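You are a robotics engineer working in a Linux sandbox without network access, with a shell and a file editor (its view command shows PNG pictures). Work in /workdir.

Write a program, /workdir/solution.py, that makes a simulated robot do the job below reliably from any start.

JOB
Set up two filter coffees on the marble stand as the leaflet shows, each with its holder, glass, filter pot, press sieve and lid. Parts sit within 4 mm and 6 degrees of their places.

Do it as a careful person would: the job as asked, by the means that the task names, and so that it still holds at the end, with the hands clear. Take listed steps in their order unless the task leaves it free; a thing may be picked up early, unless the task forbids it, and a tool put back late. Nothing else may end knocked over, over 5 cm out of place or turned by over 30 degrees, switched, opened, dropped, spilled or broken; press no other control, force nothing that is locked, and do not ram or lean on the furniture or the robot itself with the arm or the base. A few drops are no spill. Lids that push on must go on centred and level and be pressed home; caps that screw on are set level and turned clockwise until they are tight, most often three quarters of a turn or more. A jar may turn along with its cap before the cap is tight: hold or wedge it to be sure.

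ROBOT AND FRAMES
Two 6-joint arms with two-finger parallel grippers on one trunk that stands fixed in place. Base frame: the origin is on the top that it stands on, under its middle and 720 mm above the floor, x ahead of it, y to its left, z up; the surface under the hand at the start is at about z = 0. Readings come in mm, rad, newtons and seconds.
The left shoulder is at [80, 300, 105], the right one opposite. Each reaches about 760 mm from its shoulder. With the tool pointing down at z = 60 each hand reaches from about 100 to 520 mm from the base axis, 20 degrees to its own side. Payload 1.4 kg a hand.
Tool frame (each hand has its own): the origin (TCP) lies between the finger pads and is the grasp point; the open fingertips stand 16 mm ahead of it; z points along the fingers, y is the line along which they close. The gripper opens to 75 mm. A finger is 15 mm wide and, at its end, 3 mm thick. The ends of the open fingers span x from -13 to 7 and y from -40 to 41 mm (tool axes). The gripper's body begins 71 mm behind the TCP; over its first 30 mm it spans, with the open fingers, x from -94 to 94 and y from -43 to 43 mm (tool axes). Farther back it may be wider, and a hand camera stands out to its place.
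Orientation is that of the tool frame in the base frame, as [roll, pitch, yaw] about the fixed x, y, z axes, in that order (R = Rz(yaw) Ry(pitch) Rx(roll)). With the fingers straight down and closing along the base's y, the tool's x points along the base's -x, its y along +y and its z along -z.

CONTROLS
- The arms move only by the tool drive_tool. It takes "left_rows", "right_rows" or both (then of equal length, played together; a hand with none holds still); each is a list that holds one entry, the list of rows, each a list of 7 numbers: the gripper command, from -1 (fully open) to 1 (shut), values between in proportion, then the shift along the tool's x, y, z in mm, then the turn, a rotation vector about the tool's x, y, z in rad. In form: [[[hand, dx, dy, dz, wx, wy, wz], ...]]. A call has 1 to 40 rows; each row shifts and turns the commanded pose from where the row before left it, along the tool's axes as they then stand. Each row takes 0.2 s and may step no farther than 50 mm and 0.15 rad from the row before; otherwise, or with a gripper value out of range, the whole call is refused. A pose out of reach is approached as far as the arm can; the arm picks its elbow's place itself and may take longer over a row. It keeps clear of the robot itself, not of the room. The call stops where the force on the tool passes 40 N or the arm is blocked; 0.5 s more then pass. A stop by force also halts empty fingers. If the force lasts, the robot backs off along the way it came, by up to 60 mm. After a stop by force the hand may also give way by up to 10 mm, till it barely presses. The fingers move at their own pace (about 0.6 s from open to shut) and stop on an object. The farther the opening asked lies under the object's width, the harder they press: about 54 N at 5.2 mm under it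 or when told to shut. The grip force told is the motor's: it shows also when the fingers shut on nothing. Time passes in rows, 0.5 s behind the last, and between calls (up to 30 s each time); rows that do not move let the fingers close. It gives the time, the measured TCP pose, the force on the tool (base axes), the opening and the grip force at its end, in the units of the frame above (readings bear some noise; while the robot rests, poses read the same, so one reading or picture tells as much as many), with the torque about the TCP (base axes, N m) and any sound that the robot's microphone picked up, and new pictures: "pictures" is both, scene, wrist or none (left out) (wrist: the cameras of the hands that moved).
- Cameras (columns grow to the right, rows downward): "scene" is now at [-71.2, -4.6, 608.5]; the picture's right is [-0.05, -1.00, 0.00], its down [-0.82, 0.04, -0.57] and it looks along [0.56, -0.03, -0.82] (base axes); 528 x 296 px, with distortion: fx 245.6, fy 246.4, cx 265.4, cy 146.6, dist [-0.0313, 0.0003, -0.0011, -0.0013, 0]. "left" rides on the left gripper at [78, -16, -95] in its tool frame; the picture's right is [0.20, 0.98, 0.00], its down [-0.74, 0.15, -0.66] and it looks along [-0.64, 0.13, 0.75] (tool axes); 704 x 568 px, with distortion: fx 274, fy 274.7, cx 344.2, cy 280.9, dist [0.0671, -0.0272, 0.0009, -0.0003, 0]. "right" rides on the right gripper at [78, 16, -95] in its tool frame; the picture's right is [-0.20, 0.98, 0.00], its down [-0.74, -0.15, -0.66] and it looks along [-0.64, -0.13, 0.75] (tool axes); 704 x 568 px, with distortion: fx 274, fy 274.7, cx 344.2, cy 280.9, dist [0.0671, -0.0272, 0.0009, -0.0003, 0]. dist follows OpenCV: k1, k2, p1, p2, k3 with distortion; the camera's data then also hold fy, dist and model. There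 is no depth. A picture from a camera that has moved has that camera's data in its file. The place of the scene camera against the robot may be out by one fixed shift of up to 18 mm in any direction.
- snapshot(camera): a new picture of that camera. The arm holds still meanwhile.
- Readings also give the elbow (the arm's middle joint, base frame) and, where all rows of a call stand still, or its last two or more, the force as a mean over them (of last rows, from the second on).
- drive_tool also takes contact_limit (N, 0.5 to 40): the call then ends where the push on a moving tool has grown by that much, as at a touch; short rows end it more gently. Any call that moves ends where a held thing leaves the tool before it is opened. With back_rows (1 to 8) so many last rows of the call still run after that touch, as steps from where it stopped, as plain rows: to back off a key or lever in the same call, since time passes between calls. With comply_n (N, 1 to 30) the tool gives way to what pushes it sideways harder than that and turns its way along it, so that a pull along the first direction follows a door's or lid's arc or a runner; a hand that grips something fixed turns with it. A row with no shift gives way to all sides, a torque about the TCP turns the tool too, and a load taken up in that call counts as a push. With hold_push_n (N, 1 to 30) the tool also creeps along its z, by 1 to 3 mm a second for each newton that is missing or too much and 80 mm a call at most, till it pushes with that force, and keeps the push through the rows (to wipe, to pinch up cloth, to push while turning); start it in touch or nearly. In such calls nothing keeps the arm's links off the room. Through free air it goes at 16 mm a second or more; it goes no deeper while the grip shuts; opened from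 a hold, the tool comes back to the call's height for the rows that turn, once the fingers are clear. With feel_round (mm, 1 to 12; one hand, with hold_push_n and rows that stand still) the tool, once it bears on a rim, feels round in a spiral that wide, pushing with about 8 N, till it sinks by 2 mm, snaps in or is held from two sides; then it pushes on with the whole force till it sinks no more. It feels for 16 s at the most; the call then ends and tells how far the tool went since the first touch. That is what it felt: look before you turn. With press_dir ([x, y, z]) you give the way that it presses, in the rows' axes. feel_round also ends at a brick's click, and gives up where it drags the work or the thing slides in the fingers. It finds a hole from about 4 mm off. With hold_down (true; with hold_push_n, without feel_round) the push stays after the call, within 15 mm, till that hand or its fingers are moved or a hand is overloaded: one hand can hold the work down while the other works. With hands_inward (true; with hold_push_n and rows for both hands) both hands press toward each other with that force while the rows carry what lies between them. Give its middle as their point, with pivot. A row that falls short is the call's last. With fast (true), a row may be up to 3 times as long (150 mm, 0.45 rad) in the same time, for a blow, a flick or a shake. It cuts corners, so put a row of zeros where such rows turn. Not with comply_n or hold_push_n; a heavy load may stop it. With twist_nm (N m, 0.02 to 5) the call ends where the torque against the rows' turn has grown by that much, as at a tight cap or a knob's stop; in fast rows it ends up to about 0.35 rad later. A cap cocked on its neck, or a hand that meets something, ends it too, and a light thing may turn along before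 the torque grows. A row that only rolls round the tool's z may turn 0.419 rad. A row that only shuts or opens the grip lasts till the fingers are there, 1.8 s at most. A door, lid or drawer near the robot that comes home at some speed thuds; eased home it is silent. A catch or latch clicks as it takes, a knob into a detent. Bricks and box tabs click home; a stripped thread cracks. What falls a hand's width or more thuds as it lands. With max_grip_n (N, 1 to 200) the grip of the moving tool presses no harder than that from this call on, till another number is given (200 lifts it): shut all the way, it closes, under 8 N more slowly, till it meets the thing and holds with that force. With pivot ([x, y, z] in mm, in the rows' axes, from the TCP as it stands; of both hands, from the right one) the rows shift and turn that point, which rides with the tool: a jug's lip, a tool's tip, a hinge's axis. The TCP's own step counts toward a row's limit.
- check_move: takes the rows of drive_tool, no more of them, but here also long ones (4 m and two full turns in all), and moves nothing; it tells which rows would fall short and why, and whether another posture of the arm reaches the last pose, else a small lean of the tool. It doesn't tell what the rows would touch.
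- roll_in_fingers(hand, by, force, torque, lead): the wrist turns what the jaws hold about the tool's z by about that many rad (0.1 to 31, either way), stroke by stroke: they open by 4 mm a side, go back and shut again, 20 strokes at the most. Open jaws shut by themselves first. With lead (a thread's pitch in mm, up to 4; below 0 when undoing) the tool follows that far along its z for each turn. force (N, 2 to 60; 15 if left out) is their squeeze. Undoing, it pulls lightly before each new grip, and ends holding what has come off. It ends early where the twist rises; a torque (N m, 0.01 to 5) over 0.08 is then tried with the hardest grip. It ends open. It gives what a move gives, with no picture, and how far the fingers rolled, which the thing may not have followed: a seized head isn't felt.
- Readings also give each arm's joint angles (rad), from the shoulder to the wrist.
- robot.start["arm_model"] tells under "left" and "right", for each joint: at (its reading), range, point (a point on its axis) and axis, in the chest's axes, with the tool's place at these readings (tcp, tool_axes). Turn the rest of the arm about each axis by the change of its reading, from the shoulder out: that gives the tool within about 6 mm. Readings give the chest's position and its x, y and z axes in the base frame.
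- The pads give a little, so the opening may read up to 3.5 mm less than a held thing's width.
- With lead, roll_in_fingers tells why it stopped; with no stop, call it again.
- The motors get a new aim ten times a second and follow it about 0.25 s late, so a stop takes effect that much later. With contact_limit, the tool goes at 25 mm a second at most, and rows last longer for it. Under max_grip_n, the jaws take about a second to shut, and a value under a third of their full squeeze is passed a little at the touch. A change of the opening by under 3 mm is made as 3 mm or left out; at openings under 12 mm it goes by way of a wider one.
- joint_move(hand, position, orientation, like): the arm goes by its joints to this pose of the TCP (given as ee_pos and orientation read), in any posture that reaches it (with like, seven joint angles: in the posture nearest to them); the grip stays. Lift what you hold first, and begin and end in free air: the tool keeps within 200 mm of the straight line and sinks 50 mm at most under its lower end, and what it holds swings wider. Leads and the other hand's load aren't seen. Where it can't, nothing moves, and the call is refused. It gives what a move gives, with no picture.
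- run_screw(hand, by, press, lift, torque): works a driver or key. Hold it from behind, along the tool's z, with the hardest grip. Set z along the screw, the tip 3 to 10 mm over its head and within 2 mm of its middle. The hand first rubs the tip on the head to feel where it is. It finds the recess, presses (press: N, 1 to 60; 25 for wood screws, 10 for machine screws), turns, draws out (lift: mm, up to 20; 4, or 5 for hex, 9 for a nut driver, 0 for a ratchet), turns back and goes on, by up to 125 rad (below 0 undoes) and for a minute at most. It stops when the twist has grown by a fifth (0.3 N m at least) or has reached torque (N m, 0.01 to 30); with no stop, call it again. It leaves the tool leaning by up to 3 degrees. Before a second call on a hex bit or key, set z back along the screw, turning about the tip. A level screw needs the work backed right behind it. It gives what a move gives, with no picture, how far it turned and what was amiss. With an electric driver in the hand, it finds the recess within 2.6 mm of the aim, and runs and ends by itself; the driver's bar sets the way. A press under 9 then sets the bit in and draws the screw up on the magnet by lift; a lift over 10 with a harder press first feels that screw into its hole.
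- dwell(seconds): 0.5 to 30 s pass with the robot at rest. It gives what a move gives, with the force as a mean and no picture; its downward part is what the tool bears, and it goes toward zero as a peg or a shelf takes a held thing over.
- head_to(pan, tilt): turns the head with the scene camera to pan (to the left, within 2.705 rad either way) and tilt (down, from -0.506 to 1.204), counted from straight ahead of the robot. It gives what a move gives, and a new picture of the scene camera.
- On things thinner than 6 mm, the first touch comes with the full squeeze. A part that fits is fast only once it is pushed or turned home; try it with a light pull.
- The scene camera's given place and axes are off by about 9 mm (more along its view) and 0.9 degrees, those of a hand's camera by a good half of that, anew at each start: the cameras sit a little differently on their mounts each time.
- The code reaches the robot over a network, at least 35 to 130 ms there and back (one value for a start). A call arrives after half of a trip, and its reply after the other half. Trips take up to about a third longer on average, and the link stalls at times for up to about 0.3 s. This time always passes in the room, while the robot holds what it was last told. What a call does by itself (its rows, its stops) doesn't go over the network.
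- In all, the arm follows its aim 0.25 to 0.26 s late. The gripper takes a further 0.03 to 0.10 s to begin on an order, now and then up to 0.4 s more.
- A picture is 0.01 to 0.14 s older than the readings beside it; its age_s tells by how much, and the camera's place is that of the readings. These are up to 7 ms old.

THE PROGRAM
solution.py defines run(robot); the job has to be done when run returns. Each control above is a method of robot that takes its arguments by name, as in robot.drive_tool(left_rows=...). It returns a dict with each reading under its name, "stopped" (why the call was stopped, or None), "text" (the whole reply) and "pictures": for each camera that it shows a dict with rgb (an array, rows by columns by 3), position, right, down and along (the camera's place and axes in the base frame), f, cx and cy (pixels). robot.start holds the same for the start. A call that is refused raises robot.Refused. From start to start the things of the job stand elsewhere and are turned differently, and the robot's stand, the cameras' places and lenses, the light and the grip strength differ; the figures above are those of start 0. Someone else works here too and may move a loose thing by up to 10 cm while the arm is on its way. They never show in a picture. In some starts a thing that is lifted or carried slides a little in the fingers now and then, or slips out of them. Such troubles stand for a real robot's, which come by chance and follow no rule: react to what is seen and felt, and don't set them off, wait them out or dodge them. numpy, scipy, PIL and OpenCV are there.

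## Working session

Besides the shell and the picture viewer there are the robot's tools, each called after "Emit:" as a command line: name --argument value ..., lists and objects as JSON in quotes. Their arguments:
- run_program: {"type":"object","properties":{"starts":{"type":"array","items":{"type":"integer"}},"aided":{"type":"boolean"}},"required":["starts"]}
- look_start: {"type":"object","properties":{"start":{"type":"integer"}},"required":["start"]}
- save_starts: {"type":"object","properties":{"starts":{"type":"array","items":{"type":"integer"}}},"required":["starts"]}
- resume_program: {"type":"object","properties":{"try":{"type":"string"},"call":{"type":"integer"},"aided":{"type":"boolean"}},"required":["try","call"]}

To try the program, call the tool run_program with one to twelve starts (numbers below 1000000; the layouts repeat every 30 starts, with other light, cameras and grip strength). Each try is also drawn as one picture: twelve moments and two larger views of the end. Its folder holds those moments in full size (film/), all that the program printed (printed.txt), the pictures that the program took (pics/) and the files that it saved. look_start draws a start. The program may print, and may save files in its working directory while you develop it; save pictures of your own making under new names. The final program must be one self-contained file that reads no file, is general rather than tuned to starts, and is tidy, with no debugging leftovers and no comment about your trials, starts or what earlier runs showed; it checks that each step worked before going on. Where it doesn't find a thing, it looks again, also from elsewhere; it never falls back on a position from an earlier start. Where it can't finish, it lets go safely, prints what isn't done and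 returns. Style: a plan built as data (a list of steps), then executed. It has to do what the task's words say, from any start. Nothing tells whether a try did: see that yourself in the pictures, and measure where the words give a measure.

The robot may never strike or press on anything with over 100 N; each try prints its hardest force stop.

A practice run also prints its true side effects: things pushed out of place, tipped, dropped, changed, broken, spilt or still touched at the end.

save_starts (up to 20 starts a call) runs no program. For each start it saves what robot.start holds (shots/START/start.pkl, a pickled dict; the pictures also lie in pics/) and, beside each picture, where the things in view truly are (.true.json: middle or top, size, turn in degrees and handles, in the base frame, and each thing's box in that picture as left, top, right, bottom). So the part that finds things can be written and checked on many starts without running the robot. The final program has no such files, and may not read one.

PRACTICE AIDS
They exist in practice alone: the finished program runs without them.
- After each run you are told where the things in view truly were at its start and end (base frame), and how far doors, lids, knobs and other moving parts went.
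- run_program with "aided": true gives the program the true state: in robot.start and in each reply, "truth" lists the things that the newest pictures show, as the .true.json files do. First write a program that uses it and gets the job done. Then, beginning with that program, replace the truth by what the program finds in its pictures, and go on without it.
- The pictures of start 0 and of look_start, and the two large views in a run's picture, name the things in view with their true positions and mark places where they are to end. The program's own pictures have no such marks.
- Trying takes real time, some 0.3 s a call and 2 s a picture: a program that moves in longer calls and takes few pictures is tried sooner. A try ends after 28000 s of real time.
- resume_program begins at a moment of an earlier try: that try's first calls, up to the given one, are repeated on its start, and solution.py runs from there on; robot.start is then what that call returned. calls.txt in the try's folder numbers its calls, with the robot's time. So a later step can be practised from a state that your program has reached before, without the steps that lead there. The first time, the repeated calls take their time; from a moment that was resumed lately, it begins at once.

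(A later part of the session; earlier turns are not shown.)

```bash
cd /workdir && cat src/a_geom.py src/b_arm.py
```

```text
import itertools
from contextlib import suppress
from copy import copy
from dataclasses import dataclass, replace
from functools import cached_property, lru_cache

import cv2
import numpy as np
from scipy import ndimage
from scipy.linalg import block_diag
from scipy.sparse.csgraph import dijkstra
from scipy.spatial import ConvexHull
from scipy.spatial.transform import Rotation

HANDS = ("left", "right")
UP = np.array([0.0, 0.0, 1.0])
DEG = np.pi / 180


# ---------------------------------------------------------------- geometry

def unit(v):
    v = np.asarray(v, float)
    return v / np.maximum(np.linalg.norm(v, axis=-1, keepdims=True), 1e-12)


def dot(a, b):
    return np.sum(a * b, axis=-1)


def wrap(angle):
    return (angle + np.pi) % (2 * np.pi) - np.pi


def turn(vector):
    """Rotation matrix of a rotation vector."""
    return Rotation.from_rotvec(vector).as_matrix()


def turn_vector(matrix):
    return Rotation.from_matrix(matrix).as_rotvec()


def spin(axis, angle):
    """Rotation matrices about coordinate axis 0, 1 or 2, for any shape of angles."""
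    angle = np.asarray(angle, float)
    i, j = (axis + 1) % 3, (axis + 2) % 3
    out = np.zeros(angle.shape + (3, 3))
    out[..., axis, axis] = 1
    out[..., i, i] = out[..., j, j] = np.cos(angle)
    out[..., j, i] = np.sin(angle)
    out[..., i, j] = -np.sin(angle)
    return out


def swing(a, b):
    """The smallest rotation that takes direction a to direction b."""
    normal = np.cross(a, b)
    return turn(unit(normal) * np.arctan2(np.linalg.norm(normal), a @ b))


def frame(rotation=np.eye(3), origin=(0, 0, 0)):
    """Homogeneous transforms from rotations and origins."""
    rotation, origin = np.asarray(rotation, float), np.asarray(origin, float)
    out = np.zeros(np.broadcast_shapes(rotation.shape[:-2], origin.shape[:-1]) + (4, 4))
    out[..., :3, :3] = rotation
    out[..., :3, 3] = origin
    out[..., 3, 3] = 1
    return out


def inverse(pose):
    back = np.swapaxes(pose[..., :3, :3], -1, -2)
    return frame(back, -(back @ pose[..., :3, 3:])[..., 0])


def carry(pose, points):
    """Points (n, 3) moved by a pose or by a stack of poses."""
    return points @ np.swapaxes(pose[..., :3, :3], -1, -2) + pose[..., None, :3, 3]


def shifted(pose, by):
    return frame(pose[..., :3, :3], pose[..., :3, 3] + by)


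def nudged(pose, step):
    """A pose shifted, and turned about its own origin, by six values in the base axes."""
    return frame(turn(step[3:]) @ pose[..., :3, :3], pose[..., :3, 3] + step[:3])


def strain(pose, home):
    """The six values that nudge home to pose."""
    return np.r_[pose[:3, 3] - home[:3, 3], turn_vector(pose[:3, :3] @ home[:3, :3].T)]


def tool_axes(heading, lean, roll=0.0):
    """Fingers down, leaning towards a heading, then rolled about themselves."""
    return spin(2, heading) @ spin(1, -np.asarray(lean)) @ np.diag([-1.0, 1.0, -1.0]) @ spin(2, roll)


def gap(a, b):
    """Distance and angle between two poses."""
    return (np.linalg.norm(a[:3, 3] - b[:3, 3]),
            np.linalg.norm(turn_vector(a[:3, :3].T @ b[:3, :3])))


def straight(a, b, step, angle=0.1):
    """Poses along the straight way from a to b, a left out."""
    distance, twist = gap(a, b)
    share = np.linspace(0, 1, 2 + int(max(distance / step, twist / angle)))[1:, None]
    return frame(a[:3, :3] @ turn(share * turn_vector(a[:3, :3].T @ b[:3, :3])),
                 a[:3, 3] + share * (b[:3, 3] - a[:3, 3]))


# ---------------------------------------------------------------- the arms

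JOINTS = [0, 1, 3, 4, 5, 6]
SQUARE_POSTURE = np.array([0, 0, np.pi / 2, 0, np.pi / 2, 0])
LINK_MASS = np.array([0.0, 1.3, 0.9, 0.45, 0.4, 0.7])
SAG = np.array([0.0, 0.04, 0.1, 0.15, 0.3, 0.0]) * DEG
BACKLASH = np.array([0.1, 0.0, 0.0, 0.0, 0.07, 0.05]) * DEG
ARM_USUAL = np.r_[np.zeros(16), -0.8 * DEG]     # the errors that Arm.adjust takes, and how much they vary
ARM_SPREAD = np.r_[np.array([1.5, 1, 1, 2.5, 2, 4]) * DEG, [4] * 3, [0.35 * DEG] * 3, 5, 5, 3, 0.3 * DEG, 0.5 * DEG]
OPEN = 75.0


class Arm:
    """One arm: its kinematics, the errors that calibration finds in them, and its present state."""

    def __init__(self, hand, start):
        model = start["arm_model"][hand]
        self.hand = hand
        self.side = 1 if hand == "left" else -1
        self.other = None                     # the robot's other arm
        self.limits = np.array(model["range"])[JOINTS]
        self.zero = np.array(model["at"])[JOINTS]
        self.points = np.array(model["point"])[JOINTS] + start["chest position"]
        self.axes = unit(np.array(model["axis"])[JOINTS])
        self.tool = frame(Rotation.from_matrix(np.transpose(model["tool_axes"])).as_matrix(),
                          np.add(model["tcp"], start["chest position"]))
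        self.footing = np.eye(4)
        self.tool, self.points, self.axes = self.chain(SQUARE_POSTURE)
        self.zero = SQUARE_POSTURE
        self.base = self.points[0]
        self.given_mount = inverse(self.read_pose(start)) @ camera_pose(start["pictures"][hand])
        self.errors, self.spread = np.zeros(17), ARM_SPREAD.copy()
        self.mount = self.given_mount
        self.aim = self.read_pose(start)      # the pose last commanded
        self.bias = np.zeros(6)               # shift and turn added to commands to make up for friction
        self.slack = np.zeros(6)              # where each joint stands within its backlash
        self.motors = self.solve(self.aim)[0]
        self.opening = self.wanted_opening = OPEN
        self.load = None                      # the held thing, posed in the tool frame
        self.step = None                      # the step that it was taken for

    def read_pose(self, reply):
        return frame(Rotation.from_euler("xyz", reply[self.hand + "_orientation"]).as_matrix(),
                     reply[self.hand + "_ee_pos"])

    def note(self, reply):
        motors = self.solve(self.footing @ self.read_pose(reply))[0]
        self.slack = np.clip(self.slack + self.motors - motors, -BACKLASH, BACKLASH)
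        self.motors = motors
        self.opening = reply[self.hand + "_grip_width"]

    @property
    def q(self):
        return self.true_joints(self.motors + self.slack)

    @property
    def pose(self):
        return self.chain(self.q)[0]

    @property
    def has_lost_load(self):
        return bool(self.load) and self.opening < HANDLING[self.load.shape].width - 8

    def chain(self, q):
        """Tool pose, joint points and joint axes for joint angles of shape (..., 6)."""
        q = np.asarray(q, float)
        pose = np.broadcast_to(self.footing, q.shape[:-1] + (4, 4))
        points, axes = [], []
        for i, (point, axis) in enumerate(zip(self.points, self.axes)):
            points.append(pose[..., :3, :3] @ point + pose[..., :3, 3])
            axes.append(pose[..., :3, :3] @ axis)
            angle = (q[..., i] - self.zero[i])[..., None, None]
            cross = np.cross(np.eye(3), axis)
            step = np.eye(3) + np.sin(angle) * cross + (1 - np.cos(angle)) * (cross @ cross)
            pose = pose @ frame(step, point - step @ point)
        return pose @ self.tool, np.stack(points, -2), np.stack(axes, -2)

    def solve(self, pose):
        """Joint angles for tool poses, and how far (rad) they stay inside their limits."""
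        pose = inverse(self.footing) @ pose
        shoulder, elbow, wrist, hub = self.points[1:5] - self.base
        hub_in_tool = carry(inverse(self.tool), self.base + [[hub[0], 0, wrist[2]]])[0]
        centre = pose[..., :3, :3] @ hub_in_tool + pose[..., :3, 3] - self.base
        heading = np.arctan2(centre[..., 1], centre[..., 0])
        local = spin(2, -heading) @ pose[..., :3, :3]
        pitch = np.arctan2(-local[..., 2, 2], local[..., 0, 2])
        pitch = np.where(pitch < -np.pi / 2, pitch + 2 * np.pi, pitch)
        yaw = np.arcsin(np.clip(local[..., 1, 2], -1, 1))
        rest = spin(2, -yaw) @ spin(1, -pitch) @ local
        roll = np.arctan2(rest[..., 2, 1], rest[..., 1, 1])
        out = np.hypot(centre[..., 0], centre[..., 1]) - (hub - wrist)[0] * np.cos(pitch) - shoulder[0]
        high = centre[..., 2] + (hub - wrist)[0] * np.sin(pitch) - shoulder[2]
        upper, lower = np.linalg.norm(elbow - shoulder), np.linalg.norm(wrist - elbow)
        span = np.hypot(out, high)
        bend = (span ** 2 - upper ** 2 - lower ** 2) / (2 * upper * lower)
        inner = np.arccos(np.clip(bend, -1, 1))
        lift = np.arctan2(out, high) - np.arctan2(lower * np.sin(inner), upper + lower * np.cos(inner))
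        fold = inner - np.arctan2((wrist - elbow)[0], (wrist - elbow)[2])
        q = self.zero + np.stack([heading, lift, fold, pitch - lift - fold, yaw, roll], -1) * self.signs()
        spare = np.minimum(q - self.limits[:, 0], self.limits[:, 1] - q).min(-1)
        return q, np.minimum(spare, np.where(bend < 1, inner - 0.25, -bend))

    def signs(self):
        return np.sign(self.axes[np.arange(6), [2, 1, 1, 1, 2, 0]])

    def sag(self, q):
        """How far the links hang below what the motors read."""
        tool, points, axes = self.chain(q)
        ends = np.concatenate([points[..., 1:, :], tool[..., None, :3, 3]], -2)
        weight = LINK_MASS * 9.81e-3
        moment = np.cumsum((weight[:, None] * (points + ends) / 2)[..., ::-1, :], -2)[..., ::-1, :]
        lever = moment - np.cumsum(weight[::-1])[::-1, None] * points
        return SAG * dot(axes, np.cross(lever, -UP))

    def true_joints(self, motors):
        return motors + self.errors[:6] + self.sag(motors)

    def command(self, q):
        """The tool pose that the robot has to be told to reach these true joint angles."""
        return inverse(self.footing) @ nudged(self.chain(q - self.errors[:6] - self.sag(q))[0], self.bias)

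    def adjust(self, errors):
        """Takes joint offsets, shift and turn of the camera, shift and tilt of the footing."""
        self.errors = errors
        self.mount = frame(turn(errors[9:12]) @ self.given_mount[:3, :3], self.given_mount[:3, 3] + errors[6:9])
        self.footing = frame(turn([*errors[15:17], 0]), self.base + errors[12:15]) @ frame(origin=-self.base)

    def camera_slopes(self, q):
        """How the camera shifts and turns with each of the values that adjust takes."""
        tool, points, axes = self.chain(q)
        eye = (tool @ self.mount)[:3, 3]
        slopes = np.zeros((6, 17))
        slopes[:, :6] = np.vstack([np.cross(axes, eye - points).T, axes.T])
        slopes[:3, 6:9] = slopes[3:, 9:12] = tool[:3, :3]
        slopes[:3, 12:15] = np.eye(3)
        slopes[:, 15:] = np.vstack([np.cross(np.eye(3), eye - points[0]).T, np.eye(3)])[:, :2]
        return slopes
```

```bash
cd /workdir && cat src/c_cam.py src/d_shapes.py
```

```text
# ---------------------------------------------------------------- cameras and their calibration

GRIPPER_OUTLINE = np.array([[265, 195], [300, 230], [290, 390], [385, 390], [395, 220], [445, 215],
                            [640, 440], [560, 568], [140, 568], [55, 360]])


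def camera_pose(picture):
    axes = np.column_stack([picture["right"], picture["down"], picture["along"]])
    return frame(Rotation.from_matrix(axes).as_matrix(), picture["position"])


def contrast_across(tensor, normals):
    """How clearly a picture changes along a normal, and not along the edge."""
    xx, xy, yy = np.moveaxis(tensor, -1, 0)
    nx, ny = normals[..., 0], normals[..., 1]
    across = np.maximum(xx * nx * nx + 2 * xy * nx * ny + yy * ny * ny, 0)
    return np.maximum(np.sqrt(across) - 1.5 * np.sqrt(np.maximum(xx + yy - across, 0)), 0)


def saturate(contrast, half=0.04):
    return contrast ** 2 / (contrast ** 2 + half ** 2)


class View:
    """One picture with its lens and the place it was taken from."""

    def __init__(self, picture, arm):
        self.rgb = np.ascontiguousarray(picture["rgb"])
        self.focal = np.array([picture["f"], picture["fy"]])
        self.centre = np.array([picture["cx"], picture["cy"]])
        self.dist = np.array(picture["dist"], float)
        self.arm, self.motors, self.opening = arm, arm.motors + arm.slack, arm.opening
        self.other_motors, self.other_opening = arm.other.motors + arm.other.slack, arm.other.opening
        self.play = np.zeros(6)               # joint errors of this picture alone
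        self.update()

    @property
    def tones(self):
        """Log brightness, warmth (red over blue) and greenness."""
        red, green, blue = cv2.split(np.log(self.rgb.astype(np.float32) + 15))
        return cv2.merge([0.3 * red + 0.5 * green + 0.2 * blue, red - blue, green - (red + blue) / 2])

    @cached_property
    def tensor(self):
        """The products xx, xy, yy of the colour gradient."""
        tones = cv2.GaussianBlur(self.tones, (0, 0), 0.6)
        dx, dy = (cv2.Scharr(tones, cv2.CV_32F, i, 1 - i) / 32 for i in (1, 0))
        return cv2.merge([(dx * dx).sum(2), (dx * dy).sum(2), (dy * dy).sum(2)])

    @cached_property
    def edge_maps(self):
        """For eight edge directions: how much an edge near each pixel stands out from its surroundings."""
        maps = []
        for angle in np.arange(8) * np.pi / 8:
            normal = np.float32([-np.sin(angle), np.cos(angle)])
            near = cv2.dilate(saturate(contrast_across(self.tensor, normal), 0.06), np.ones((3, 3)))
            maps.append(127 * (cv2.GaussianBlur(near, (0, 0), 1.2) - 0.7 * cv2.blur(near, (21, 21))))
        return np.array(maps).astype(np.int8)

    def update(self):
        self.tool, self.joints, _ = self.arm.chain(self.arm.true_joints(self.motors) + self.play)
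        self.pose = self.tool @ self.arm.mount
        self.__dict__.pop("robot", None)

    @cached_property
    def robot(self):
        """Face planes of both grippers' pieces, and balls for the rest of the robot."""
        other = self.arm.other
        tool, joints, _ = other.chain(other.true_joints(self.other_motors))
        bodies = ([carry(self.tool, body) for body in gripper_bodies(self.opening)]
                  + [carry(tool, body) for body in gripper_bodies(self.other_opening)[:-1]])
        balls = [link_balls(self.joints, 0, 3, 42), link_balls(joints, 0, 4, 42),
                 placed_balls(tool, BODY_BALLS * (1, other.side, 1, 1))]
        return [ConvexHull(body).equations - (0, 0, 0, 1.2) for body in bodies], np.vstack(balls)

    def shows(self, points, margin=4):
        """Which points (n, 3) lie in the picture and not behind the robot."""
        pixels = self.project(points)
        seen = np.all((pixels > margin) & (pixels < np.array(self.rgb.shape[1::-1]) - margin), -1)
        eye, points = self.pose[:3, 3], points[seen]
        hulls, balls = self.robot
        ways, to_balls = unit(points - eye), balls[:, :3] - eye
        depth = np.minimum(ways @ to_balls.T, np.linalg.norm(points - eye, axis=1, keepdims=True)).clip(0)
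        hidden = (dot(to_balls, to_balls) - 2 * depth * (ways @ to_balls.T) + depth ** 2 < balls[:, 3] ** 2).any(1)
        seen[seen] = ~hidden & ~np.any([behind_hull(faces, eye, points) for faces in hulls], 0)
        return seen

    def project(self, points):
        """Pixels of points (..., 3); those behind the lens or far outside land at -1e4."""
        local = (points - self.pose[:3, 3]) @ self.pose[:3, :3]
        depth = np.maximum(local[..., 2], 1e-6)
        x, y = local[..., 0] / depth, local[..., 1] / depth
        r2 = x * x + y * y
        k1, k2, p1, p2, k3 = self.dist
        gain = 1 + r2 * (k1 + r2 * (k2 + r2 * k3))
        bent = np.stack([x * gain + 2 * p1 * x * y + p2 * (r2 + 2 * x * x),
                         y * gain + 2 * p2 * x * y + p1 * (r2 + 2 * y * y)], -1)
        return np.where((r2 < 3.2)[..., None], bent * self.focal + self.centre, -1e4)

    def rays(self, pixels):
        """Unit rays of pixels (n, 2) in the camera's axes."""
        lens = np.array([[self.focal[0], 0, self.centre[0]], [0, self.focal[1], self.centre[1]], [0, 0, 1]])
        flat = cv2.undistortPointsIter(np.asarray(pixels, float).reshape(-1, 1, 2), lens, self.dist,
                                       None, None, (3, 30, 1e-9)).reshape(-1, 2)
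        return unit(np.column_stack([flat, np.ones(len(flat))]))

    @cached_property
    def features(self):
        """The room's distinct spots: their rays, the sideways steps that give size and turn, their descriptors."""
        outline = (GRIPPER_OUTLINE - (344, 281)) * (self.arm.side, 1) * self.focal / 274 + self.centre
        mask = np.full(self.rgb.shape[:2], 255, np.uint8)
        cv2.fillPoly(mask, [outline.astype(np.int32)], 0)
        sift = cv2.SIFT_create(2000, contrastThreshold=0.012, enable_precise_upscale=True)
        spots, codes = sift.detectAndCompute(cv2.cvtColor(self.rgb, cv2.COLOR_RGB2GRAY), mask)
        if len(spots) < 2:
            return np.eye(3), np.eye(3), np.zeros((3, 128), np.float32)
        pixels = np.array([spot.pt for spot in spots])
        steps = np.array([spot.size * spin(2, spot.angle * DEG)[:2, 0] for spot in spots])
        rays = self.rays(pixels)
        return rays, self.rays(pixels + steps) - rays, np.sqrt(codes / codes.sum(1, keepdims=True))

    def spots_along(self, line):
        """For each spot: how far round and along a line through the camera it lies, and its size and turn."""
        rays, steps = (vectors @ self.pose[:3, :3].T for vectors in self.features[:2])
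        normals = np.cross(line, rays)
        first = unit(np.cross(line, UP + 1e-6))
        return (normals @ first + 1j * normals @ np.cross(line, first), rays @ line,
                (dot(steps, normals) + 1j * dot(steps, np.cross(normals, rays))) / dot(normals, normals))


def match_views(views, band):
    """Pairs of views with the rays of the spots that both show, if these meet within a band (rad)."""
    pairs = []
    for a, b in itertools.combinations(range(len(views)), 2):
        (rays_a, _, codes_a), (rays_b, _, codes_b) = views[a].features, views[b].features
        line = unit(views[b].pose[:3, 3] - views[a].pose[:3, 3])
        (round_a, along_a, form_a), (round_b, along_b, form_b) = views[a].spots_along(line), views[b].spots_along(line)
        alike = codes_a @ codes_b.T
        i, j = np.nonzero(alike > 0.88)
        fits = ((np.abs(np.angle(round_a[i] / round_b[j])) * np.minimum(abs(round_a[i]), abs(round_b[j])) < band)
                & (along_a[i] > along_b[j] - band) & (np.abs(np.log(form_a[i] / form_b[j])) < 0.6))
        i, j = i[fits], j[fits]
        unlike = 1.001 - alike[i, j]
        rivals = [np.bincount(k, unlike ** -4.0)[k] for k in (i, j)]
        good = unlike ** -4.0 > 0.8 * (rivals[0] + rivals[1] - unlike ** -4.0 + 0.1 ** -4)
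        if good.sum() >= 6:
            pairs.append((a, b, rays_a[i[good]], rays_b[j[good]]))
    return pairs


def match_terms(a, b, rays_a, rays_b, tolerance):
    """Normal equations for shifts and turns of two cameras that make their matched rays meet."""
    u, v = rays_a @ a.pose[:3, :3].T, rays_b @ b.pose[:3, :3].T
    line = b.pose[:3, 3] - a.pose[:3, 3]
    t, plane = unit(line), np.cross(u, v)
    scale = a.focal[0] / np.sqrt(2.02 - (u @ t) ** 2 - (v @ t) ** 2)
    miss = plane @ t * scale
    sideways = (plane - np.outer(plane @ t, t)) / np.linalg.norm(line)
    slope = scale[:, None] * np.hstack([-sideways, np.cross(u, np.cross(v, t)),
                                        sideways, np.cross(v, np.cross(t, u))])
    weight = 0.5 / tolerance ** 2 / (1 + (miss / tolerance) ** 2) ** 2
    return slope.T @ (slope * weight[:, None]), -slope.T @ (weight * miss)
# ---------------------------------------------------------------- shapes (mm, origin under the middle)

def spaced(a, b, pitch):
    """Points along a segment, with its direction at each."""
    a, b = np.asarray(a, float), np.asarray(b, float)
    count = max(2, int(round(np.linalg.norm(b - a) / pitch)))
    share = (np.arange(count)[:, None] + 0.5) / count
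    return a + share * (b - a), np.tile(unit(b - a), (count, 1))


def circle(radius, height, pitch):
    """Points round a level circle, with its direction at each."""
    angle = np.linspace(0, 2 * np.pi, max(10, int(2 * np.pi * radius / pitch)), endpoint=False)
    out = np.column_stack([np.cos(angle), np.sin(angle), 0 * angle])
    return radius * out + height * UP, np.cross(UP, out)


def flanks(points, along, eye, radius, weight):
    """The outlines of a round wire, given its middle line; a wire without thickness is one edge."""
    side = radius * unit(np.cross(along, eye - points))
    return [(points + sign * side, along, weight) for sign in (1, -1)[:1 + bool(radius)]]


def stack_edges(pieces):
    """Joins (points, directions, weight) pieces."""
    return (np.vstack([piece[0] for piece in pieces]), np.vstack([piece[1] for piece in pieces]),
            np.repeat([piece[2] for piece in pieces], [len(piece[0]) for piece in pieces]))


def behind_hull(faces, eye, points):
    """Which points a convex body, given by its face planes, hides from the eye."""
    start = points @ faces[:, :3].T + faces[:, 3]
    rate = (eye - points) @ faces[:, :3].T
    cut = -start / np.where(np.abs(rate) < 1e-9, 1e-9, rate)
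    return np.where(rate < 0, cut, 0).max(1).clip(0) < np.where(rate >= 0, cut, 1).min(1).clip(max=1)


@dataclass(frozen=True)
class Round:
    """A turned part. All outlines are (radius, height) pairs."""
    name: str
    solid: tuple            # its section, from the axis below to the axis above
    rings: tuple            # (radius, height, rounding, weight) of the circles that show as edges
    walls: tuple            # (lower end, upper end, weight) of the walls whose outline shows
    drums: tuple            # (outer, inner radius, lower, upper height) of tubes that enclose it
    plain: float            # the fit score from which it counts as seen
    wire: tuple = ()        # the handle's middle line, in the x-z plane; slots in the wall go with it
    clear: bool = False     # whether its far side shows through

    @property
    def radius(self):
        return max(r for r, _ in self.solid)

    @property
    def height(self):
        return max(z for _, z in self.solid)

    @cached_property
    def blocks(self):
        handle = [(38, 0, 31, 9, 0, 17, 2.5, 0)] if self.wire else []
        return np.array([(0, 0, (z0 + z1) / 2, 0, 0, (z1 - z0) / 2, r, bore) for r, bore, z0, z1 in self.drums] + handle)

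    @cached_property
    def balls(self):
        """Small balls (x, y, z, radius) that outline it."""
        rims = [circle(r - 3, z, 14)[0] for r, _, z0, z1 in self.drums
                for z in np.linspace(z0 + 2, z1 - 2, 2 + int((z1 - z0) / 30))]
        points = np.vstack(rims + [[(x, 0, z)] for x, z in self.wire])
        return np.column_stack([points, np.full(len(points), 3.0)])

    def edges(self, eye, pitch):
        pieces = [piece for r, z, rounding, weight in self.rings
                  for piece in flanks(*circle(r, z, pitch), eye, rounding, weight)]
        away, bearing = np.hypot(eye[0], eye[1]), np.arctan2(eye[1], eye[0])
        for (r0, z0), (r1, z1), weight in self.walls:
            graze = (r0 + (r1 - r0) / (z1 - z0) * (eye[2] - z0)) / max(away, 1e-6)
            for sign in (-1, 1):
                out = spin(2, bearing + sign * np.arccos(np.clip(graze, -1, 1)))[:, 0]
                pieces.append((*spaced(r0 * out + z0 * UP, r1 * out + z1 * UP, pitch), weight * (abs(graze) < 0.95)))
        for (x0, z0), (x1, z1) in zip(self.wire, self.wire[1:]):
            pieces += flanks(*spaced((x0, 0, z0), (x1, 0, z1), pitch), eye, WIRE_RADIUS, 1.0)
        if self.wire:
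            radius, width, low, high = SLOT
            corners = [(radius, side * width / 2, z) for side, z in ((-1, low), (1, low), (1, high), (-1, high))]
            slots = frame(spin(2, SLOT_ANGLES[np.cos(SLOT_ANGLES - bearing) * away > radius + 0.3 * away]))
            for a, b in zip(corners, np.roll(corners, -1, 0)):
                pieces.append((*(carry(slots, v).reshape(-1, 3) for v in spaced(a, b, 1.2 * pitch)), 0.7))
        return stack_edges(pieces)

    def hides(self, eye, points):
        section = np.array(self.solid, float)
        r0, z0 = section[:-1].T
        rise = np.diff(section[:, 1])
        rise = np.where(np.abs(rise) < 0.02, 0.02, rise)
        flare = np.diff(section[:, 0]) / rise
        way = unit(eye - points)
        here = r0 + flare * (points[:, 2:] - z0)
        growth = flare * way[:, 2:]
        a = dot(way[:, :2], way[:, :2])[:, None] - growth ** 2
        b = dot(way[:, :2], points[:, :2])[:, None] - here * growth
        c = dot(points[:, :2], points[:, :2])[:, None] - here ** 2
        root = np.sqrt(np.maximum(b * b - a * c, 0))
        hidden = np.zeros(len(points), bool)
        for sign in (-1, 1):
            reach = (sign * root - b) / np.where(np.abs(a) < 1e-9, 1e-9, a)
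            share = (points[:, 2:] + reach * way[:, 2:] - z0) / rise
            hidden |= ((root > 0) & (reach > 0) & (share > 0) & (share < 1)).any(1)
        return hidden


@dataclass(frozen=True)
class Slab:
    """A flat box, perhaps with round sockets in its top."""
    name: str
    size: tuple
    sockets: tuple = ()
    depth: float = 0.0      # how much room under it is taken as well
    tone: tuple = ()        # the mix of brightness, warmth and greenness in which it exceeds the table
    plain = 0.55
    clear = False

    @property
    def height(self):
        return self.size[2]

    @cached_property
    def blocks(self):
        x, y, z = np.array(self.size) / 2
        return np.array([(0, 0, z - self.depth / 2, x, y, z + self.depth / 2, 0, 0)])

    def corners(self, height):
        return np.array([[-1, -1, 0], [1, -1, 0], [1, 1, 0], [-1, 1, 0]]) * self.size / 2 + height * UP

    def edges(self, eye, pitch):
        pieces = []
        for height in (0, self.size[2]):
            corners = self.corners(height)
            pieces += [(*spaced(a, b, 1.5 * pitch), 1.0) for a, b in zip(corners, np.roll(corners, -1, 0))]
        for x in self.sockets:
            for height in (self.size[2], SOCKET_FLOOR):
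                points, along = circle(SOCKET_RADIUS, height, pitch)
                exit_point = points + (eye - points) * ((self.size[2] - height) / (eye[2] - height))
                seen = np.hypot(exit_point[:, 0] + x * (self.size[2] - height) / (height - eye[2]),
                                exit_point[:, 1]) < SOCKET_RADIUS + 0.01
                pieces.append((points[seen] + (x, 0, 0), along[seen], 1.0))
        return stack_edges(pieces)

    def hides(self, eye, points):
        half = np.array(self.size) / 2
        faces = np.column_stack([np.vstack([np.eye(3), -np.eye(3)]), -np.r_[half[:2], 2 * half[2], half[:2], 0]])
        hidden = behind_hull(faces, eye, points)
        top = points + (eye - points) * ((self.size[2] - points[:, 2:]) / (eye[2] - points[:, 2:]))
        for x in self.sockets:
            hidden &= np.hypot(top[:, 0] - x, top[:, 1]) > SOCKET_RADIUS
        return hidden


WIRE_RADIUS = 1.8
SLOT, SLOT_ANGLES = (29.8, 3.8, 14.8, 27), np.arange(0, 360, 20) * DEG    # radius, width, lower and upper end
SOCKET_RADIUS, SOCKET_FLOOR = 30.8, 8.0
STAND = Slab("stand", (220, 110, 16.5), (-56, 56), tone=(-1, -1, 0))
BOARD = Slab("board", (280, 240, 10), tone=(1, -0.5, 0))
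LEAFLET = Slab("leaflet", (297, 420, 3), depth=150, tone=(1, -1, 0))
HOLDER = Round("holder",
               solid=((0, 0), (28.5, 0), (29.1, 4), (29.1, 34.8), (27.2, 34.8), (27.2, 4), (0, 4)),
               rings=((28.3, 34.3, 1.7, 1), (30, 4.8, 0, 0.7), (29.2, 0.6, 0, 0.7)),
               walls=(((29.4, 5), (29.8, 33), 0.7),),
               drums=((29.8, 0, 0, 36),), plain=0.5,
               wire=((30.2, 15.5), (47.7, 23), (48.8, 44.5), (42.8, 46.8), (36.5, 44.7), (30.7, 34.5)))
GLASS = Round("glass",
              solid=((0, 0), (24, 0), (25.3, 38), (29, 68), (29, 80), (26.5, 80), (21.8, 8), (0, 8)),
              rings=((29.1, 79.5, 0, 1), (29, 77, 0, 1), (23.7, 0.3, 0, 0.5), (21.8, 8, 0, 0.7)),
              walls=(((24.7, 2), (25.4, 36), 1), ((26, 42), (29, 66), 1), ((29, 68), (29, 76), 1)),
              drums=((25.5, 0, 0, 40), (29, 0, 40, 80)), plain=0.42, clear=True)
POT = Round("pot",
            solid=((0, 0), (23.7, 0), (23.7, 8.3), (32.2, 8.3), (32.2, 9.8), (28.3, 11.5), (28.3, 57.3), (26.2, 57.3),
                   (26.2, 22), (0, 22)),
            rings=((25.7, 58, 0, 1), (28.4, 57.3, 0, 0.7), (29.3, 51, 0, 0.6), (32.7, 10.6, 0, 1), (32.3, 8, 0, 0.6),
                   (28.9, 12.6, 0, 0.5), (24, 0.8, 0, 0.5)),
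            walls=(((28.7, 13), (29, 55), 0.7),),
            drums=((24.5, 0, 0, 22), (32.5, 0, 7, 11), (29, 25.7, 11, 58)), plain=0.52)
SIEVE = Round("sieve",
              solid=((0, 0), (23.9, 0), (24.3, 3.4), (2.4, 3.4), (2.4, 20.5), (6.3, 20.5), (6.3, 32.5), (5.4, 33.6), (0, 33.6)),
              rings=((24.8, 3.9, 0, 1), (23.9, 0.1, 0, 0.6), (6.2, 34.1, 0, 1), (7.1, 33.3, 0, 0.7), (6.8, 20.8, 0, 1)),
              walls=(((6.7, 21), (6.9, 32), 1), ((2.7, 5), (2.7, 20), 0.7)),
              drums=((24.5, 0, 0, 4), (6.5, 0, 4, 34)), plain=0.5)
LID = Round("lid",
            solid=((0, 7), (21.5, 7), (21.5, 0), (23.7, 0), (23.7, 7.5), (29.5, 7.5), (29.5, 8.7), (6.3, 15.5), (7, 30.5),
                   (5.3, 31.6), (0, 31.6)),
            rings=((30.1, 9.4, 0, 1), (5.8, 32.3, 0, 1), (6.4, 16.9, 0, 1), (24.2, 0.8, 0, 0.6)),
            walls=(((7.4, 19), (7.6, 30), 1),),
            drums=((24.5, 0, 0, 7), (30, 0, 7, 11), (7.5, 0, 11, 32)), plain=0.52)
PARTS = (HOLDER, GLASS, POT, SIEVE, LID)

FINGER = np.array([[-5, 0, 15], [6, 0, 15], [-5, 3, 15], [6, 3, 15], [-57, 0, -57], [8, 0, -57],
                   [-25, 8, -15], [8, 8, -15]])
FINGER_ROOT = np.array([[-25, 0, -15], [8, 0, -15], [-25, 8, -15], [8, 8, -15], [8, 23, -50], [-57, 23, -50],
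                        *itertools.product((-93, 8), (0, 23), (-58, -70))])
FINGER_OUTLINE = (((-38.25, 0.72, -27.12), (-6.68, 0.09, 13.65)), ((6.77, 2.91, 11.88), (6.96, 6.88, -11.05)),
                  ((6.97, 7.62, -13.76), (7.12, 21.92, -48.08)))     # the edges that the hand's own camera sees
PALM = np.array(list(itertools.product((-94, 10), (-50, 50), (-200, -69))))


def gripper_bodies(opening):
    """Corner points of the convex pieces of the gripper, in the tool frame."""
    return [(body + (0, opening / 2, 0)) * (1, side, 1) for side in (-1, 1) for body in (FINGER, FINGER_ROOT)] + [PALM]
```

```bash
cd /workdir && cat src/e_fit.py src/f_room.py src/g_rig.py
```

```text
# ---------------------------------------------------------------- fitting shapes to pictures

@dataclass(eq=False)
class Thing:
    shape: object
    pose: np.ndarray
    score: float = 0.0

    @property
    def middle(self):
        return self.pose[:3, 3] + self.pose[:3, 2] * self.shape.height / 2

    @property
    def tilt(self):
        return np.arccos(np.clip(self.pose[2, 2], -1, 1))


def leeway(shifts, turns, axes=np.eye(3), lever=np.zeros(3)):
    """Six likely errors of a pose, as columns: shifts (mm) along some axes, and turns (degrees) about them.

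    The lever leads from the middle of the turns to the origin of the pose."""
    turning = axes * turns * DEG
    return np.block([[axes * shifts, np.cross(turning.T, lever).T], [np.zeros((3, 3)), turning]])


UNKNOWN = leeway((3, 3, 2.5), (6, 6, 6))
LEANING = leeway((3, 3, 1), (2, 2, 4))
ASKEW = leeway((5, 5, 4), (9, 9, 4))
RESTING = leeway((3, 3, 0.5), (0.4, 0.4, 4))
STACKED = leeway((1.2, 1.2, 0.2), (0.2, 0.2, 0.7))
LYING_FLAT = leeway((30, 30, 0.1), (0.03, 0.03, 10))
EDGE_TRUST = 0.2        # neighbouring points of an edge share most of their errors


def sample(image, pixels):
    """Bilinear values of an image at pixels of shape (n, m, 2)."""
    pixels = pixels.astype(np.float32)
    return cv2.remap(image, pixels[..., 0], pixels[..., 1], cv2.INTER_LINEAR)


def hides_own(shape, eye, points):
    return shape.hides(eye, points + 0.8 * unit(eye - points)) & (not shape.clear)


def visible_edges(view, shape, pose, others=(), pitch=2.5):
    """The edge points of a shape that a view can show: points, directions, weights."""
    eye = view.pose[:3, 3]
    local_eye = carry(inverse(pose), eye[None])[0]
    points, along, weight = shape.edges(local_eye, pitch)
    keep = (weight > 0) & ~hides_own(shape, local_eye, points)
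    world = carry(pose, points)
    keep &= view.shows(world)
    for other in others:
        back = inverse(other.pose)
        keep &= ~other.shape.hides(carry(back, eye[None])[0], carry(back, world + 0.8 * unit(eye - world)))
    return points[keep], along[keep], weight[keep]


def edge_normals(view, world, along):
    pixels = view.project(world)
    step = unit(view.project(world + 0.1 * along) - pixels)
    return pixels, np.stack([-step[..., 1], step[..., 0]], -1)


def edge_terms(view, pose, edges, window):
    """Normal equations for a shift and a turn of the shape about its origin, with its score.

    The last two values are the summed evidence and the summed weight of the edge points."""
    points, along, weight = edges
    world = carry(pose, points)
    pixels, normals = edge_normals(view, world, along @ pose[:3, :3].T)
    offsets = np.linspace(-2.5, 2.5, 21) * window
    across = pixels[:, None] + offsets[:, None] * normals[:, None]
    contrast = contrast_across(sample(view.tensor, across), normals[:, None])
    pull = (contrast / (contrast.max(1, keepdims=True) + 0.03)) ** 2 * np.exp(-0.5 * (offsets / window) ** 2)
    miss = pull @ offsets / (pull.sum(1) + 1e-9)
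    trust = EDGE_TRUST * weight * pull.max(1) / (0.3 + window) ** 2
    gain = np.column_stack([dot(view.project(world + 0.1 * axis) - pixels, normals) * 10 for axis in np.eye(3)])
    slope = np.hstack([gain, np.cross(world - pose[:3, 3], gain)])
    evidence = saturate(contrast[:, np.abs(offsets) <= 0.8].max(1))
    return slope.T @ (slope * trust[:, None]), slope.T @ (trust * miss), weight @ evidence, weight.sum()


def refine(thing, views, windows, give, others=(), start=None):
    """The thing moved within a leeway until its edges lie on the pictures' edges, for each window (pixels)."""
    pose, tie = thing.pose if start is None else start, np.linalg.inv(give @ give.T)
    evidence = total = 0
    for window in windows:
        seen = [(view, visible_edges(view, thing.shape, pose, others)) for view in views]
        seen = [(view, edges) for view, edges in seen if len(edges[0]) > 8]
        if not seen:
            return Thing(thing.shape, pose)
        for _ in range(4):
            normal, pull, evidence, total = map(sum, zip(*(edge_terms(v, pose, e, window) for v, e in seen)))
            pose = nudged(pose, 1.4 * np.linalg.solve(normal + tie, pull - tie @ strain(pose, thing.pose)))
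    return Thing(thing.shape, pose, evidence / (total + 5))


def fit_mount(arm, views):
    """Finds how a camera sits on its gripper, from the outline of the open fingers in the mean of its views."""
    blend = copy(views[0])
    blend.rgb = np.mean([view.rgb for view in views], 0)
    outline = np.array(FINGER_OUTLINE) + (0, OPEN / 2, 0)
    edges = stack_edges([(*spaced(a, b, 1), 1.0) for a, b in (*outline, *outline * (1, -1, 1))])
    give, pose = leeway((4, 4, 4), (0.35, 0.35, 0.35), lever=(blend.tool - blend.pose)[:3, 3]), blend.tool
    tie = np.linalg.inv(give @ give.T)
    for window in np.geomspace(16, 1, 30):
        normal, pull, evidence, total = edge_terms(blend, pose, edges, window)
        pose = nudged(pose, np.linalg.solve(normal + tie, pull - tie @ strain(pose, blend.tool)))
    say(f'mount {evidence/total:.2f} {strain(inverse(pose)@blend.pose,arm.mount)*SC}')  #dev
    if evidence > 0.6 * total:
        arm.given_mount = inverse(pose) @ blend.pose
        arm.spread[6:12] = [0.5] * 3 + [0.15 * DEG] * 3
        arm.adjust(arm.errors)
    for view in views:
        view.update()


def align(views, windows, things=(), gives=(), pairs=(), arms=(), play=0.12 * DEG, others=()):
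    """Adjusts the views, the things and, if given, the arms' errors together, one round for each window.

    Matched rays are to meet and the things' edges to lie on the pictures' edges, within about that
    many pixels. Each thing is tied by its leeway to the pose it came with."""
    size, count = len(ARM_SPREAD), len(views) + len(things)
    homes = [thing.pose for thing in things]
    give = block_diag(play * np.eye(6 * len(views)), *gives, *(np.diag(arm.spread) for arm in arms))
    tie = np.linalg.inv(give @ give.T)
    for window in windows:
        normal, pull = np.zeros((6 * count, 6 * count)), np.zeros(6 * count)

        def add(a, b, terms):
            index = np.r_[6 * a:6 * a + 6, 6 * b:6 * b + 6]
            normal[np.ix_(index, index)] += terms[0]
            pull[index] += terms[1]

        for a, b, rays_a, rays_b in pairs:
            add(a, b, match_terms(views[a], views[b], rays_a, rays_b, 0.4 * window))
        for k, thing in enumerate(things):
            evidence = total = 0
            for i, view in enumerate(views):
                edges = visible_edges(view, thing.shape, thing.pose, [t for t in (*things, *others) if t is not thing])
                if len(edges[0]) > 8:
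                    own, own_pull, seen, weight = edge_terms(view, thing.pose, edges, window)
                    link = np.hstack([-np.eye(6), np.eye(6)])
                    link[:3, 3:6] = np.cross(np.eye(3), thing.pose[:3, 3] - view.pose[:3, 3])
                    add(i, len(views) + k, (link.T @ own @ link, link.T @ own_pull))
                    evidence, total = evidence + seen, total + weight
            thing.score = evidence / (total + 5)
        slopes = np.eye(6 * count, len(tie))
        for i, view in enumerate(views):
            own = view.arm.camera_slopes(view.arm.true_joints(view.motors))
            slopes[6 * i:6 * i + 6, 6 * i:6 * i + 6] = own[:, :6]
            if arms:
                first = 6 * count + size * arms.index(view.arm)
                slopes[6 * i:6 * i + 6, first:first + size] = own
        state = np.concatenate([view.play for view in views] + [strain(t.pose, h) for t, h in zip(things, homes)]
                               + [arm.errors - ARM_USUAL for arm in arms])
        step = np.linalg.solve(slopes.T @ normal @ slopes + tie, slopes.T @ pull - tie @ state)
        for k, arm in enumerate(arms):
            arm.adjust(arm.errors + step[6 * count + size * k:][:size])
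        for thing, own in zip(things, step[6 * len(views):6 * count].reshape(-1, 6)):
            thing.pose = nudged(thing.pose, own)
        for view, own in zip(views, step[:6 * count].reshape(-1, 6)):
            view.play = view.play + own
            view.update()


def calibrate(views, arms):
    """Finds the errors of arms and cameras from the spots that several views show; returns these matches."""
    for arm in arms:
        fit_mount(arm, [view for view in views if view.arm is arm])
    for band, windows in ((0.2, (40, 3, 16)), (0.06, (12, 2, 10)), (0.015, (4, 1, 8))):
        pairs = match_views(views, band)
        align(views, np.geomspace(*windows), pairs=pairs, arms=arms, play=0.05 * DEG)
    return pairs


# ---------------------------------------------------------------- keeping clear of things

FINGER_BALLS = np.array([(x, r, z, r) for xs, z, r in (
    ((-3.5, 4.5), 14, 2), ((-8, -1, 4.5), 7, 2.7), ((-14, -5, 3.5), -2, 3.5), ((-22, -9, 2), -14, 5),
    ((-14, 3.5), -8, 3.5), ((-27, 1), -23, 6.5), ((-36, -17, -1), -33, 8.5), ((-50,), -45, 10),
    ((-72, -28, -4), -57, 11.5)) for x in xs] + [(x, y, -57, 5) for x in (-89, 3) for y in (5, 19)])
BODY_BALLS = np.array([(x, y, -88, 22) for x in (-78, -45, -12) for y in (-28, 0, 28)]
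                      + [(-44, 0, z, 36) for z in (-120, -150, -180, -210)]
                      + [(92, -19, -111, 25), (62, -14, -117, 13), (38, -11, -121, 13), (14, -8, -124, 13)])
POLE = Slab("pole", (90, 90, 700))
TRAVEL_ROOM = 15.0
ARM_ROOM = 30.0         # what the robot itself keeps free between its arms
PARKED = (170, 480, 215, 55, 35, 0)


def posture(arm, x, y, z, heading, lean, roll):
    """Joint angles for a pose (mm, degrees) of the left hand, or for its mirror image."""
    return arm.solve(frame(tool_axes(arm.side * heading * DEG, lean * DEG, arm.side * roll * DEG),
                           (x, arm.side * y, z)))[0]


def placed_balls(pose, balls):
    radii = np.broadcast_to(balls[:, 3:], pose.shape[:-2] + (len(balls), 1))
    return np.concatenate([carry(pose, balls[:, :3]), radii], -1)


def hand_balls(arm, opening, load=None):
    """Balls (x, y, z, radius) that fill the gripper and what it holds, in the tool frame."""
    finger = FINGER_BALLS + (0, opening / 2, 0, 0)
    held = [placed_balls(load.pose, load.shape.balls)] if load else []
    return np.vstack([finger, finger * (1, -1, 1, 1), BODY_BALLS * (1, arm.side, 1, 1), *held])


def link_balls(points, first, last, radius):
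    """Balls along the links from one joint to another."""
    share = np.linspace(0, 1, 7)[:, None]
    centres = np.concatenate([points[..., i, None, :] * (1 - share) + points[..., i + 1, None, :] * share
                              for i in range(first, last)], -2)
    return np.concatenate([centres, np.full(centres.shape[:-1] + (1,), radius)], -1)


def arm_balls(arm, postures):
    """Balls that fill an arm and what it holds in each of some postures."""
    tool, points, _ = arm.chain(postures)
    return np.concatenate([placed_balls(tool, hand_balls(arm, arm.opening, arm.load)),
                           link_balls(points, 0, 4, 46), link_balls(points - 45 * UP, 0, 1, 55)], -2).reshape(-1, 4)


def ball_gap(a, b):
    """The least distance between two sets of balls."""
    square = (dot(a[..., :3], a[..., :3])[..., :, None] + dot(b[..., :3], b[..., :3])[..., None, :]
              - 2 * a[..., :3] @ np.swapaxes(b[..., :3], -1, -2))
    return (np.sqrt(np.maximum(square, 0)) - a[..., :, None, 3] - b[..., None, :, 3]).min((-1, -2))


def thing_gap(things, balls):
    """The least distance of balls (..., n, 4) from things."""
    least = np.full(balls.shape[:-2], 99.0)
    for thing in things:
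        x, y, z = np.moveaxis(carry(inverse(thing.pose), balls[..., :3]), -1, 0)
        for cx, cy, cz, half_x, half_y, half_z, rounding, bore in thing.shape.blocks:
            wide, deep, high = np.abs(x - cx) - half_x, np.abs(y - cy) - half_y, np.abs(z - cz) - half_z
            aside = np.sqrt(np.maximum(wide, 0) ** 2 + np.maximum(deep, 0) ** 2) - rounding
            if bore:
                aside = np.maximum(aside, bore - rounding - aside)
            inside = np.minimum(np.maximum(np.minimum(np.maximum(wide, deep), 0) + aside, high), 0)
            distance = np.sqrt(np.maximum(aside, 0) ** 2 + np.maximum(high, 0) ** 2) + inside
            least = np.minimum(least, (distance - balls[..., 3]).min(-1))
    return least


class Space:
    """The room that one arm has among things, the table, the robot and perhaps balls for the other arm."""

    def __init__(self, arm, things, other=None, opening=None, load=None):
        self.arm, self.other = arm, other
        self.things = [*things, Thing(POLE, np.eye(4))]
        self.hand = hand_balls(arm, arm.opening if opening is None else opening, load)

    def room(self, q):
        """The least clearance (mm) at joint angles of shape (..., 6)."""
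        tool, points, _ = self.arm.chain(q)
        hand = placed_balls(tool, self.hand)
        links = link_balls(points, 2, 4, 50)
        whole = np.concatenate([hand, links], -2)
        points[..., 0, 2] = 20
        least = np.minimum((whole[..., 2] - whole[..., 3]).min(-1), thing_gap(self.things, whole))
        least = np.minimum(least, ball_gap(hand, link_balls(points, 0, 2, 42)))
        if self.other is not None:
            least = np.minimum(least, ball_gap(whole, self.other) - ARM_ROOM)
        return least

    def leg(self, a, b, level):
        """Joint angles from a to b, if they are in reach; a level leg is straight for the tool."""
        if not level:
            return np.linspace(a, b, 2 + int(joint_travel(a, b) / 12))
        q, spare = self.arm.solve(straight(self.arm.chain(a)[0], self.arm.chain(b)[0], 12, 0.08))
        return np.vstack([a, q]) if spare.min() > 0 and np.abs(np.diff(q, axis=0)).max(initial=0) < 0.5 else None

    def waypoints(self, a, b, level):
        """Roomy postures that a way from a to b might lead through: over both ends, and scattered."""
        rng, count = np.random.default_rng(0), 1200
        share, scatter = rng.uniform(0, 1, (count, 1)), rng.uniform(0.1, 1, (count, 1))
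        start, end = self.arm.chain(a)[0], self.arm.chain(b)[0]
        over, spare = self.arm.solve(shifted(np.array([start, end])[:, None], np.outer((30, 60, 100, 150), UP)))
        if level:
            places = start[:3, 3] + share * (end - start)[:3, 3] + scatter * rng.normal((0, 0, 90), (130, 130, 60), (count, 3))
            axes = np.where(share[..., None] < 0.5, start[:3, :3], end[:3, :3])
            q, inside = self.arm.solve(frame(spin(2, rng.normal(0, 0.8, count)) @ axes, places))
        else:
            q = a + share * (b - a) + scatter * rng.normal((0, -0.3, -0.1, 0, 0, 0), (0.5, 0.5, 0.5, 0.5, 0.4, 0.5), (count, 6))
            inside = np.minimum(np.minimum(q - self.arm.limits[:, 0], self.arm.limits[:, 1] - q).min(1), q[:, 2] - 0.55)
        q = q[inside > 0.05][:500]
        q = q[self.room(q) > TRAVEL_ROOM + 8]
        q = q[np.argsort(joint_travel(a, q) + joint_travel(q, b))]
        return np.vstack([over[spare > 0.03], q[:25], q[25::1 + len(q) // 50]])

    def route(self, start, goal, level=False):
        """Legs of joint angles that lead from start to goal with room to spare, or None."""
        ends = [(q, min(TRAVEL_ROOM, self.room(q) - 1)) for q in (start, goal)]

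        @lru_cache(None)
        def free_leg(a, b):
            leg = self.leg(nodes[a], nodes[b], level)
            if leg is None:
                return None
            needed = np.minimum(*(least + 0.1 * joint_travel(leg, q) for q, least in ends)).clip(max=TRAVEL_ROOM)
            return leg if all(np.all(self.room(leg[k::3]) >= needed[k::3]) for k in (1, 2, 0)) else None

        nodes = np.array([start, goal])
        if free_leg(0, 1) is not None:
            return [free_leg(0, 1)]
        nodes = np.vstack([nodes, self.waypoints(start, goal, level)])
        cost = joint_travel(nodes[:, None], nodes) + 80
        for _ in range(500):
            before, path = dijkstra(cost, indices=0, return_predecessors=True)[1], [1]
            while path[0] > 0:
                path.insert(0, before[path[0]])
            if path[0] < 0:
                break
            links = list(zip(path, path[1:]))
            blocked = next((link for link in links[-1:] + links if free_leg(*link) is None), None)
            if not blocked:
                return [free_leg(*link) for link in links]
            cost[blocked] = cost[blocked[::-1]] = np.inf
        return None


def joint_travel(a, b):
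    """Roughly how far (mm) the hand moves between two postures."""
    return np.linalg.norm((a - b) * (420, 420, 380, 220, 170, 110), axis=-1)


# ---------------------------------------------------------------- moving the robot

GRIP_FORCE = 20
BIAS_LIMIT = np.array([15, 15, 15, 0.07, 0.07, 0.07])


class Trouble(Exception):
    """A step that did not work out."""


class Rig:
    """Moves the arms along joint paths and keeps track of where they are."""

    def __init__(self, robot):
        self.robot = robot
        self.arms = [Arm(hand, robot.start) for hand in HANDS]
        self.arms[0].other, self.arms[1].other = self.arms[::-1]
        self.reply = robot.start

    def rows(self, arm, legs, pace):
        """Rows that ease the commanded pose along each leg of joint angles."""
        rows = []
        for leg in legs:
            along = np.r_[0, np.cumsum(joint_travel(leg[1:], leg[:-1]) + 1e-6)]
            time = np.linspace(0, 1, 2 + int(1.25 * along[-1] / pace))[1:]
            marks = along[-1] * (time + time * time * (3 - 2 * time)) / 2
            q = np.column_stack([np.interp(marks, along, column) for column in leg.T])
            for command in arm.command(q):
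                for pose in straight(arm.aim, command, 45, 0.14):
                    step, arm.aim = inverse(arm.aim) @ pose, pose
                    rows.append([*step[:3, 3], *turn_vector(step[:3, :3])])
        return rows

    def drive(self, moves, pace=35, look=False):
        """Plays {arm: legs} together. Returns the views of these arms' cameras, if asked to look."""
        rows = {arm: self.rows(arm, legs, pace) for arm, legs in moves.items()}
        length = max(map(len, rows.values())) + 1
        for arm, own in rows.items():
            own += [[0] * 6] * (length - len(own))
            rows[arm] = [[1 - 2 * arm.wanted_opening / OPEN, *map(float, row)] for row in own]
        for first in range(0, length, 40):
            self.reply = self.robot.drive_tool(
                **{arm.hand + "_rows": [own[first:first + 40]] for arm, own in rows.items()},
                pictures="wrist" if look and first + 40 >= length else "none", max_grip_n=GRIP_FORCE)
            for arm in self.arms:
                arm.note(self.reply)
            if self.reply["stopped"] or any("out of reach" in key for key in self.reply):
                for arm in moves:
                    arm.aim, arm.bias = arm.read_pose(self.reply), np.zeros(6)
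                raise Trouble(f"a move was cut short: {self.reply['stopped'] or 'out of reach'}")
            if any(arm.has_lost_load for arm in self.arms):
                raise Trouble("a part has slipped out of the fingers")
        return [View(self.reply["pictures"][arm.hand], arm) for arm in moves if look]

    def look(self, *arms):
        return self.drive({arm: [] for arm in arms}, look=True)

    def relax(self, arm):
        """Takes the command back to where the tool is."""
        self.drive({arm: [np.array([arm.q] * 2)]})

    def check_free(self, arm):
        """The joints are soft: a tool that lags far behind its command has met something."""
        lag = strain(arm.aim, arm.read_pose(self.reply))
        if lag[2] < (-10 if self.reply[arm.hand + "_ft_force"][2] > 4 else -18) or np.linalg.norm(lag[:2]) > 16:
            arm.bias = np.zeros(6)
            self.relax(arm)
            raise Trouble(f"the {arm.hand} hand has met something")

    def slide(self, arm, pose, pace=15, look=False):
        """Moves the tool straight to a pose."""
        q, spare = arm.solve(np.concatenate([arm.pose[None], straight(arm.pose, pose, 10)]))
        if spare[1:].min() < -0.02:
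            raise Trouble("a straight move leads out of reach")
        views = self.drive({arm: [q]}, pace, look)
        self.check_free(arm)
        return views

    def steer(self, arm, pose, share=(0.8, 0.8, 0.8, 0.5, 0.5, 0.5)):
        """Moves the tool to a nearby pose, and takes a share of what it misses into the next commands."""
        self.drive({arm: [np.array([arm.solve(pose)[0]] * 2)]})
        miss = strain(pose, arm.pose)
        arm.bias = np.clip(arm.bias + miss * share, -BIAS_LIMIT, BIAS_LIMIT)
        return miss

    def settle(self, arm, pose, within, tries=5):
        """Steers the tool until it stands within a distance (mm) of a pose, twice as much in height."""
        for _ in range(tries):
            miss = self.steer(arm, pose)
            say(f'      steer {miss*SC}')  #dev
            self.check_free(arm)
            if np.linalg.norm(miss[:3] / (1, 1, 2)) < within:
                break

    def grip(self, arm, opening):
        if opening != arm.wanted_opening:
            arm.wanted_opening = opening
            self.drive({arm: []})
```

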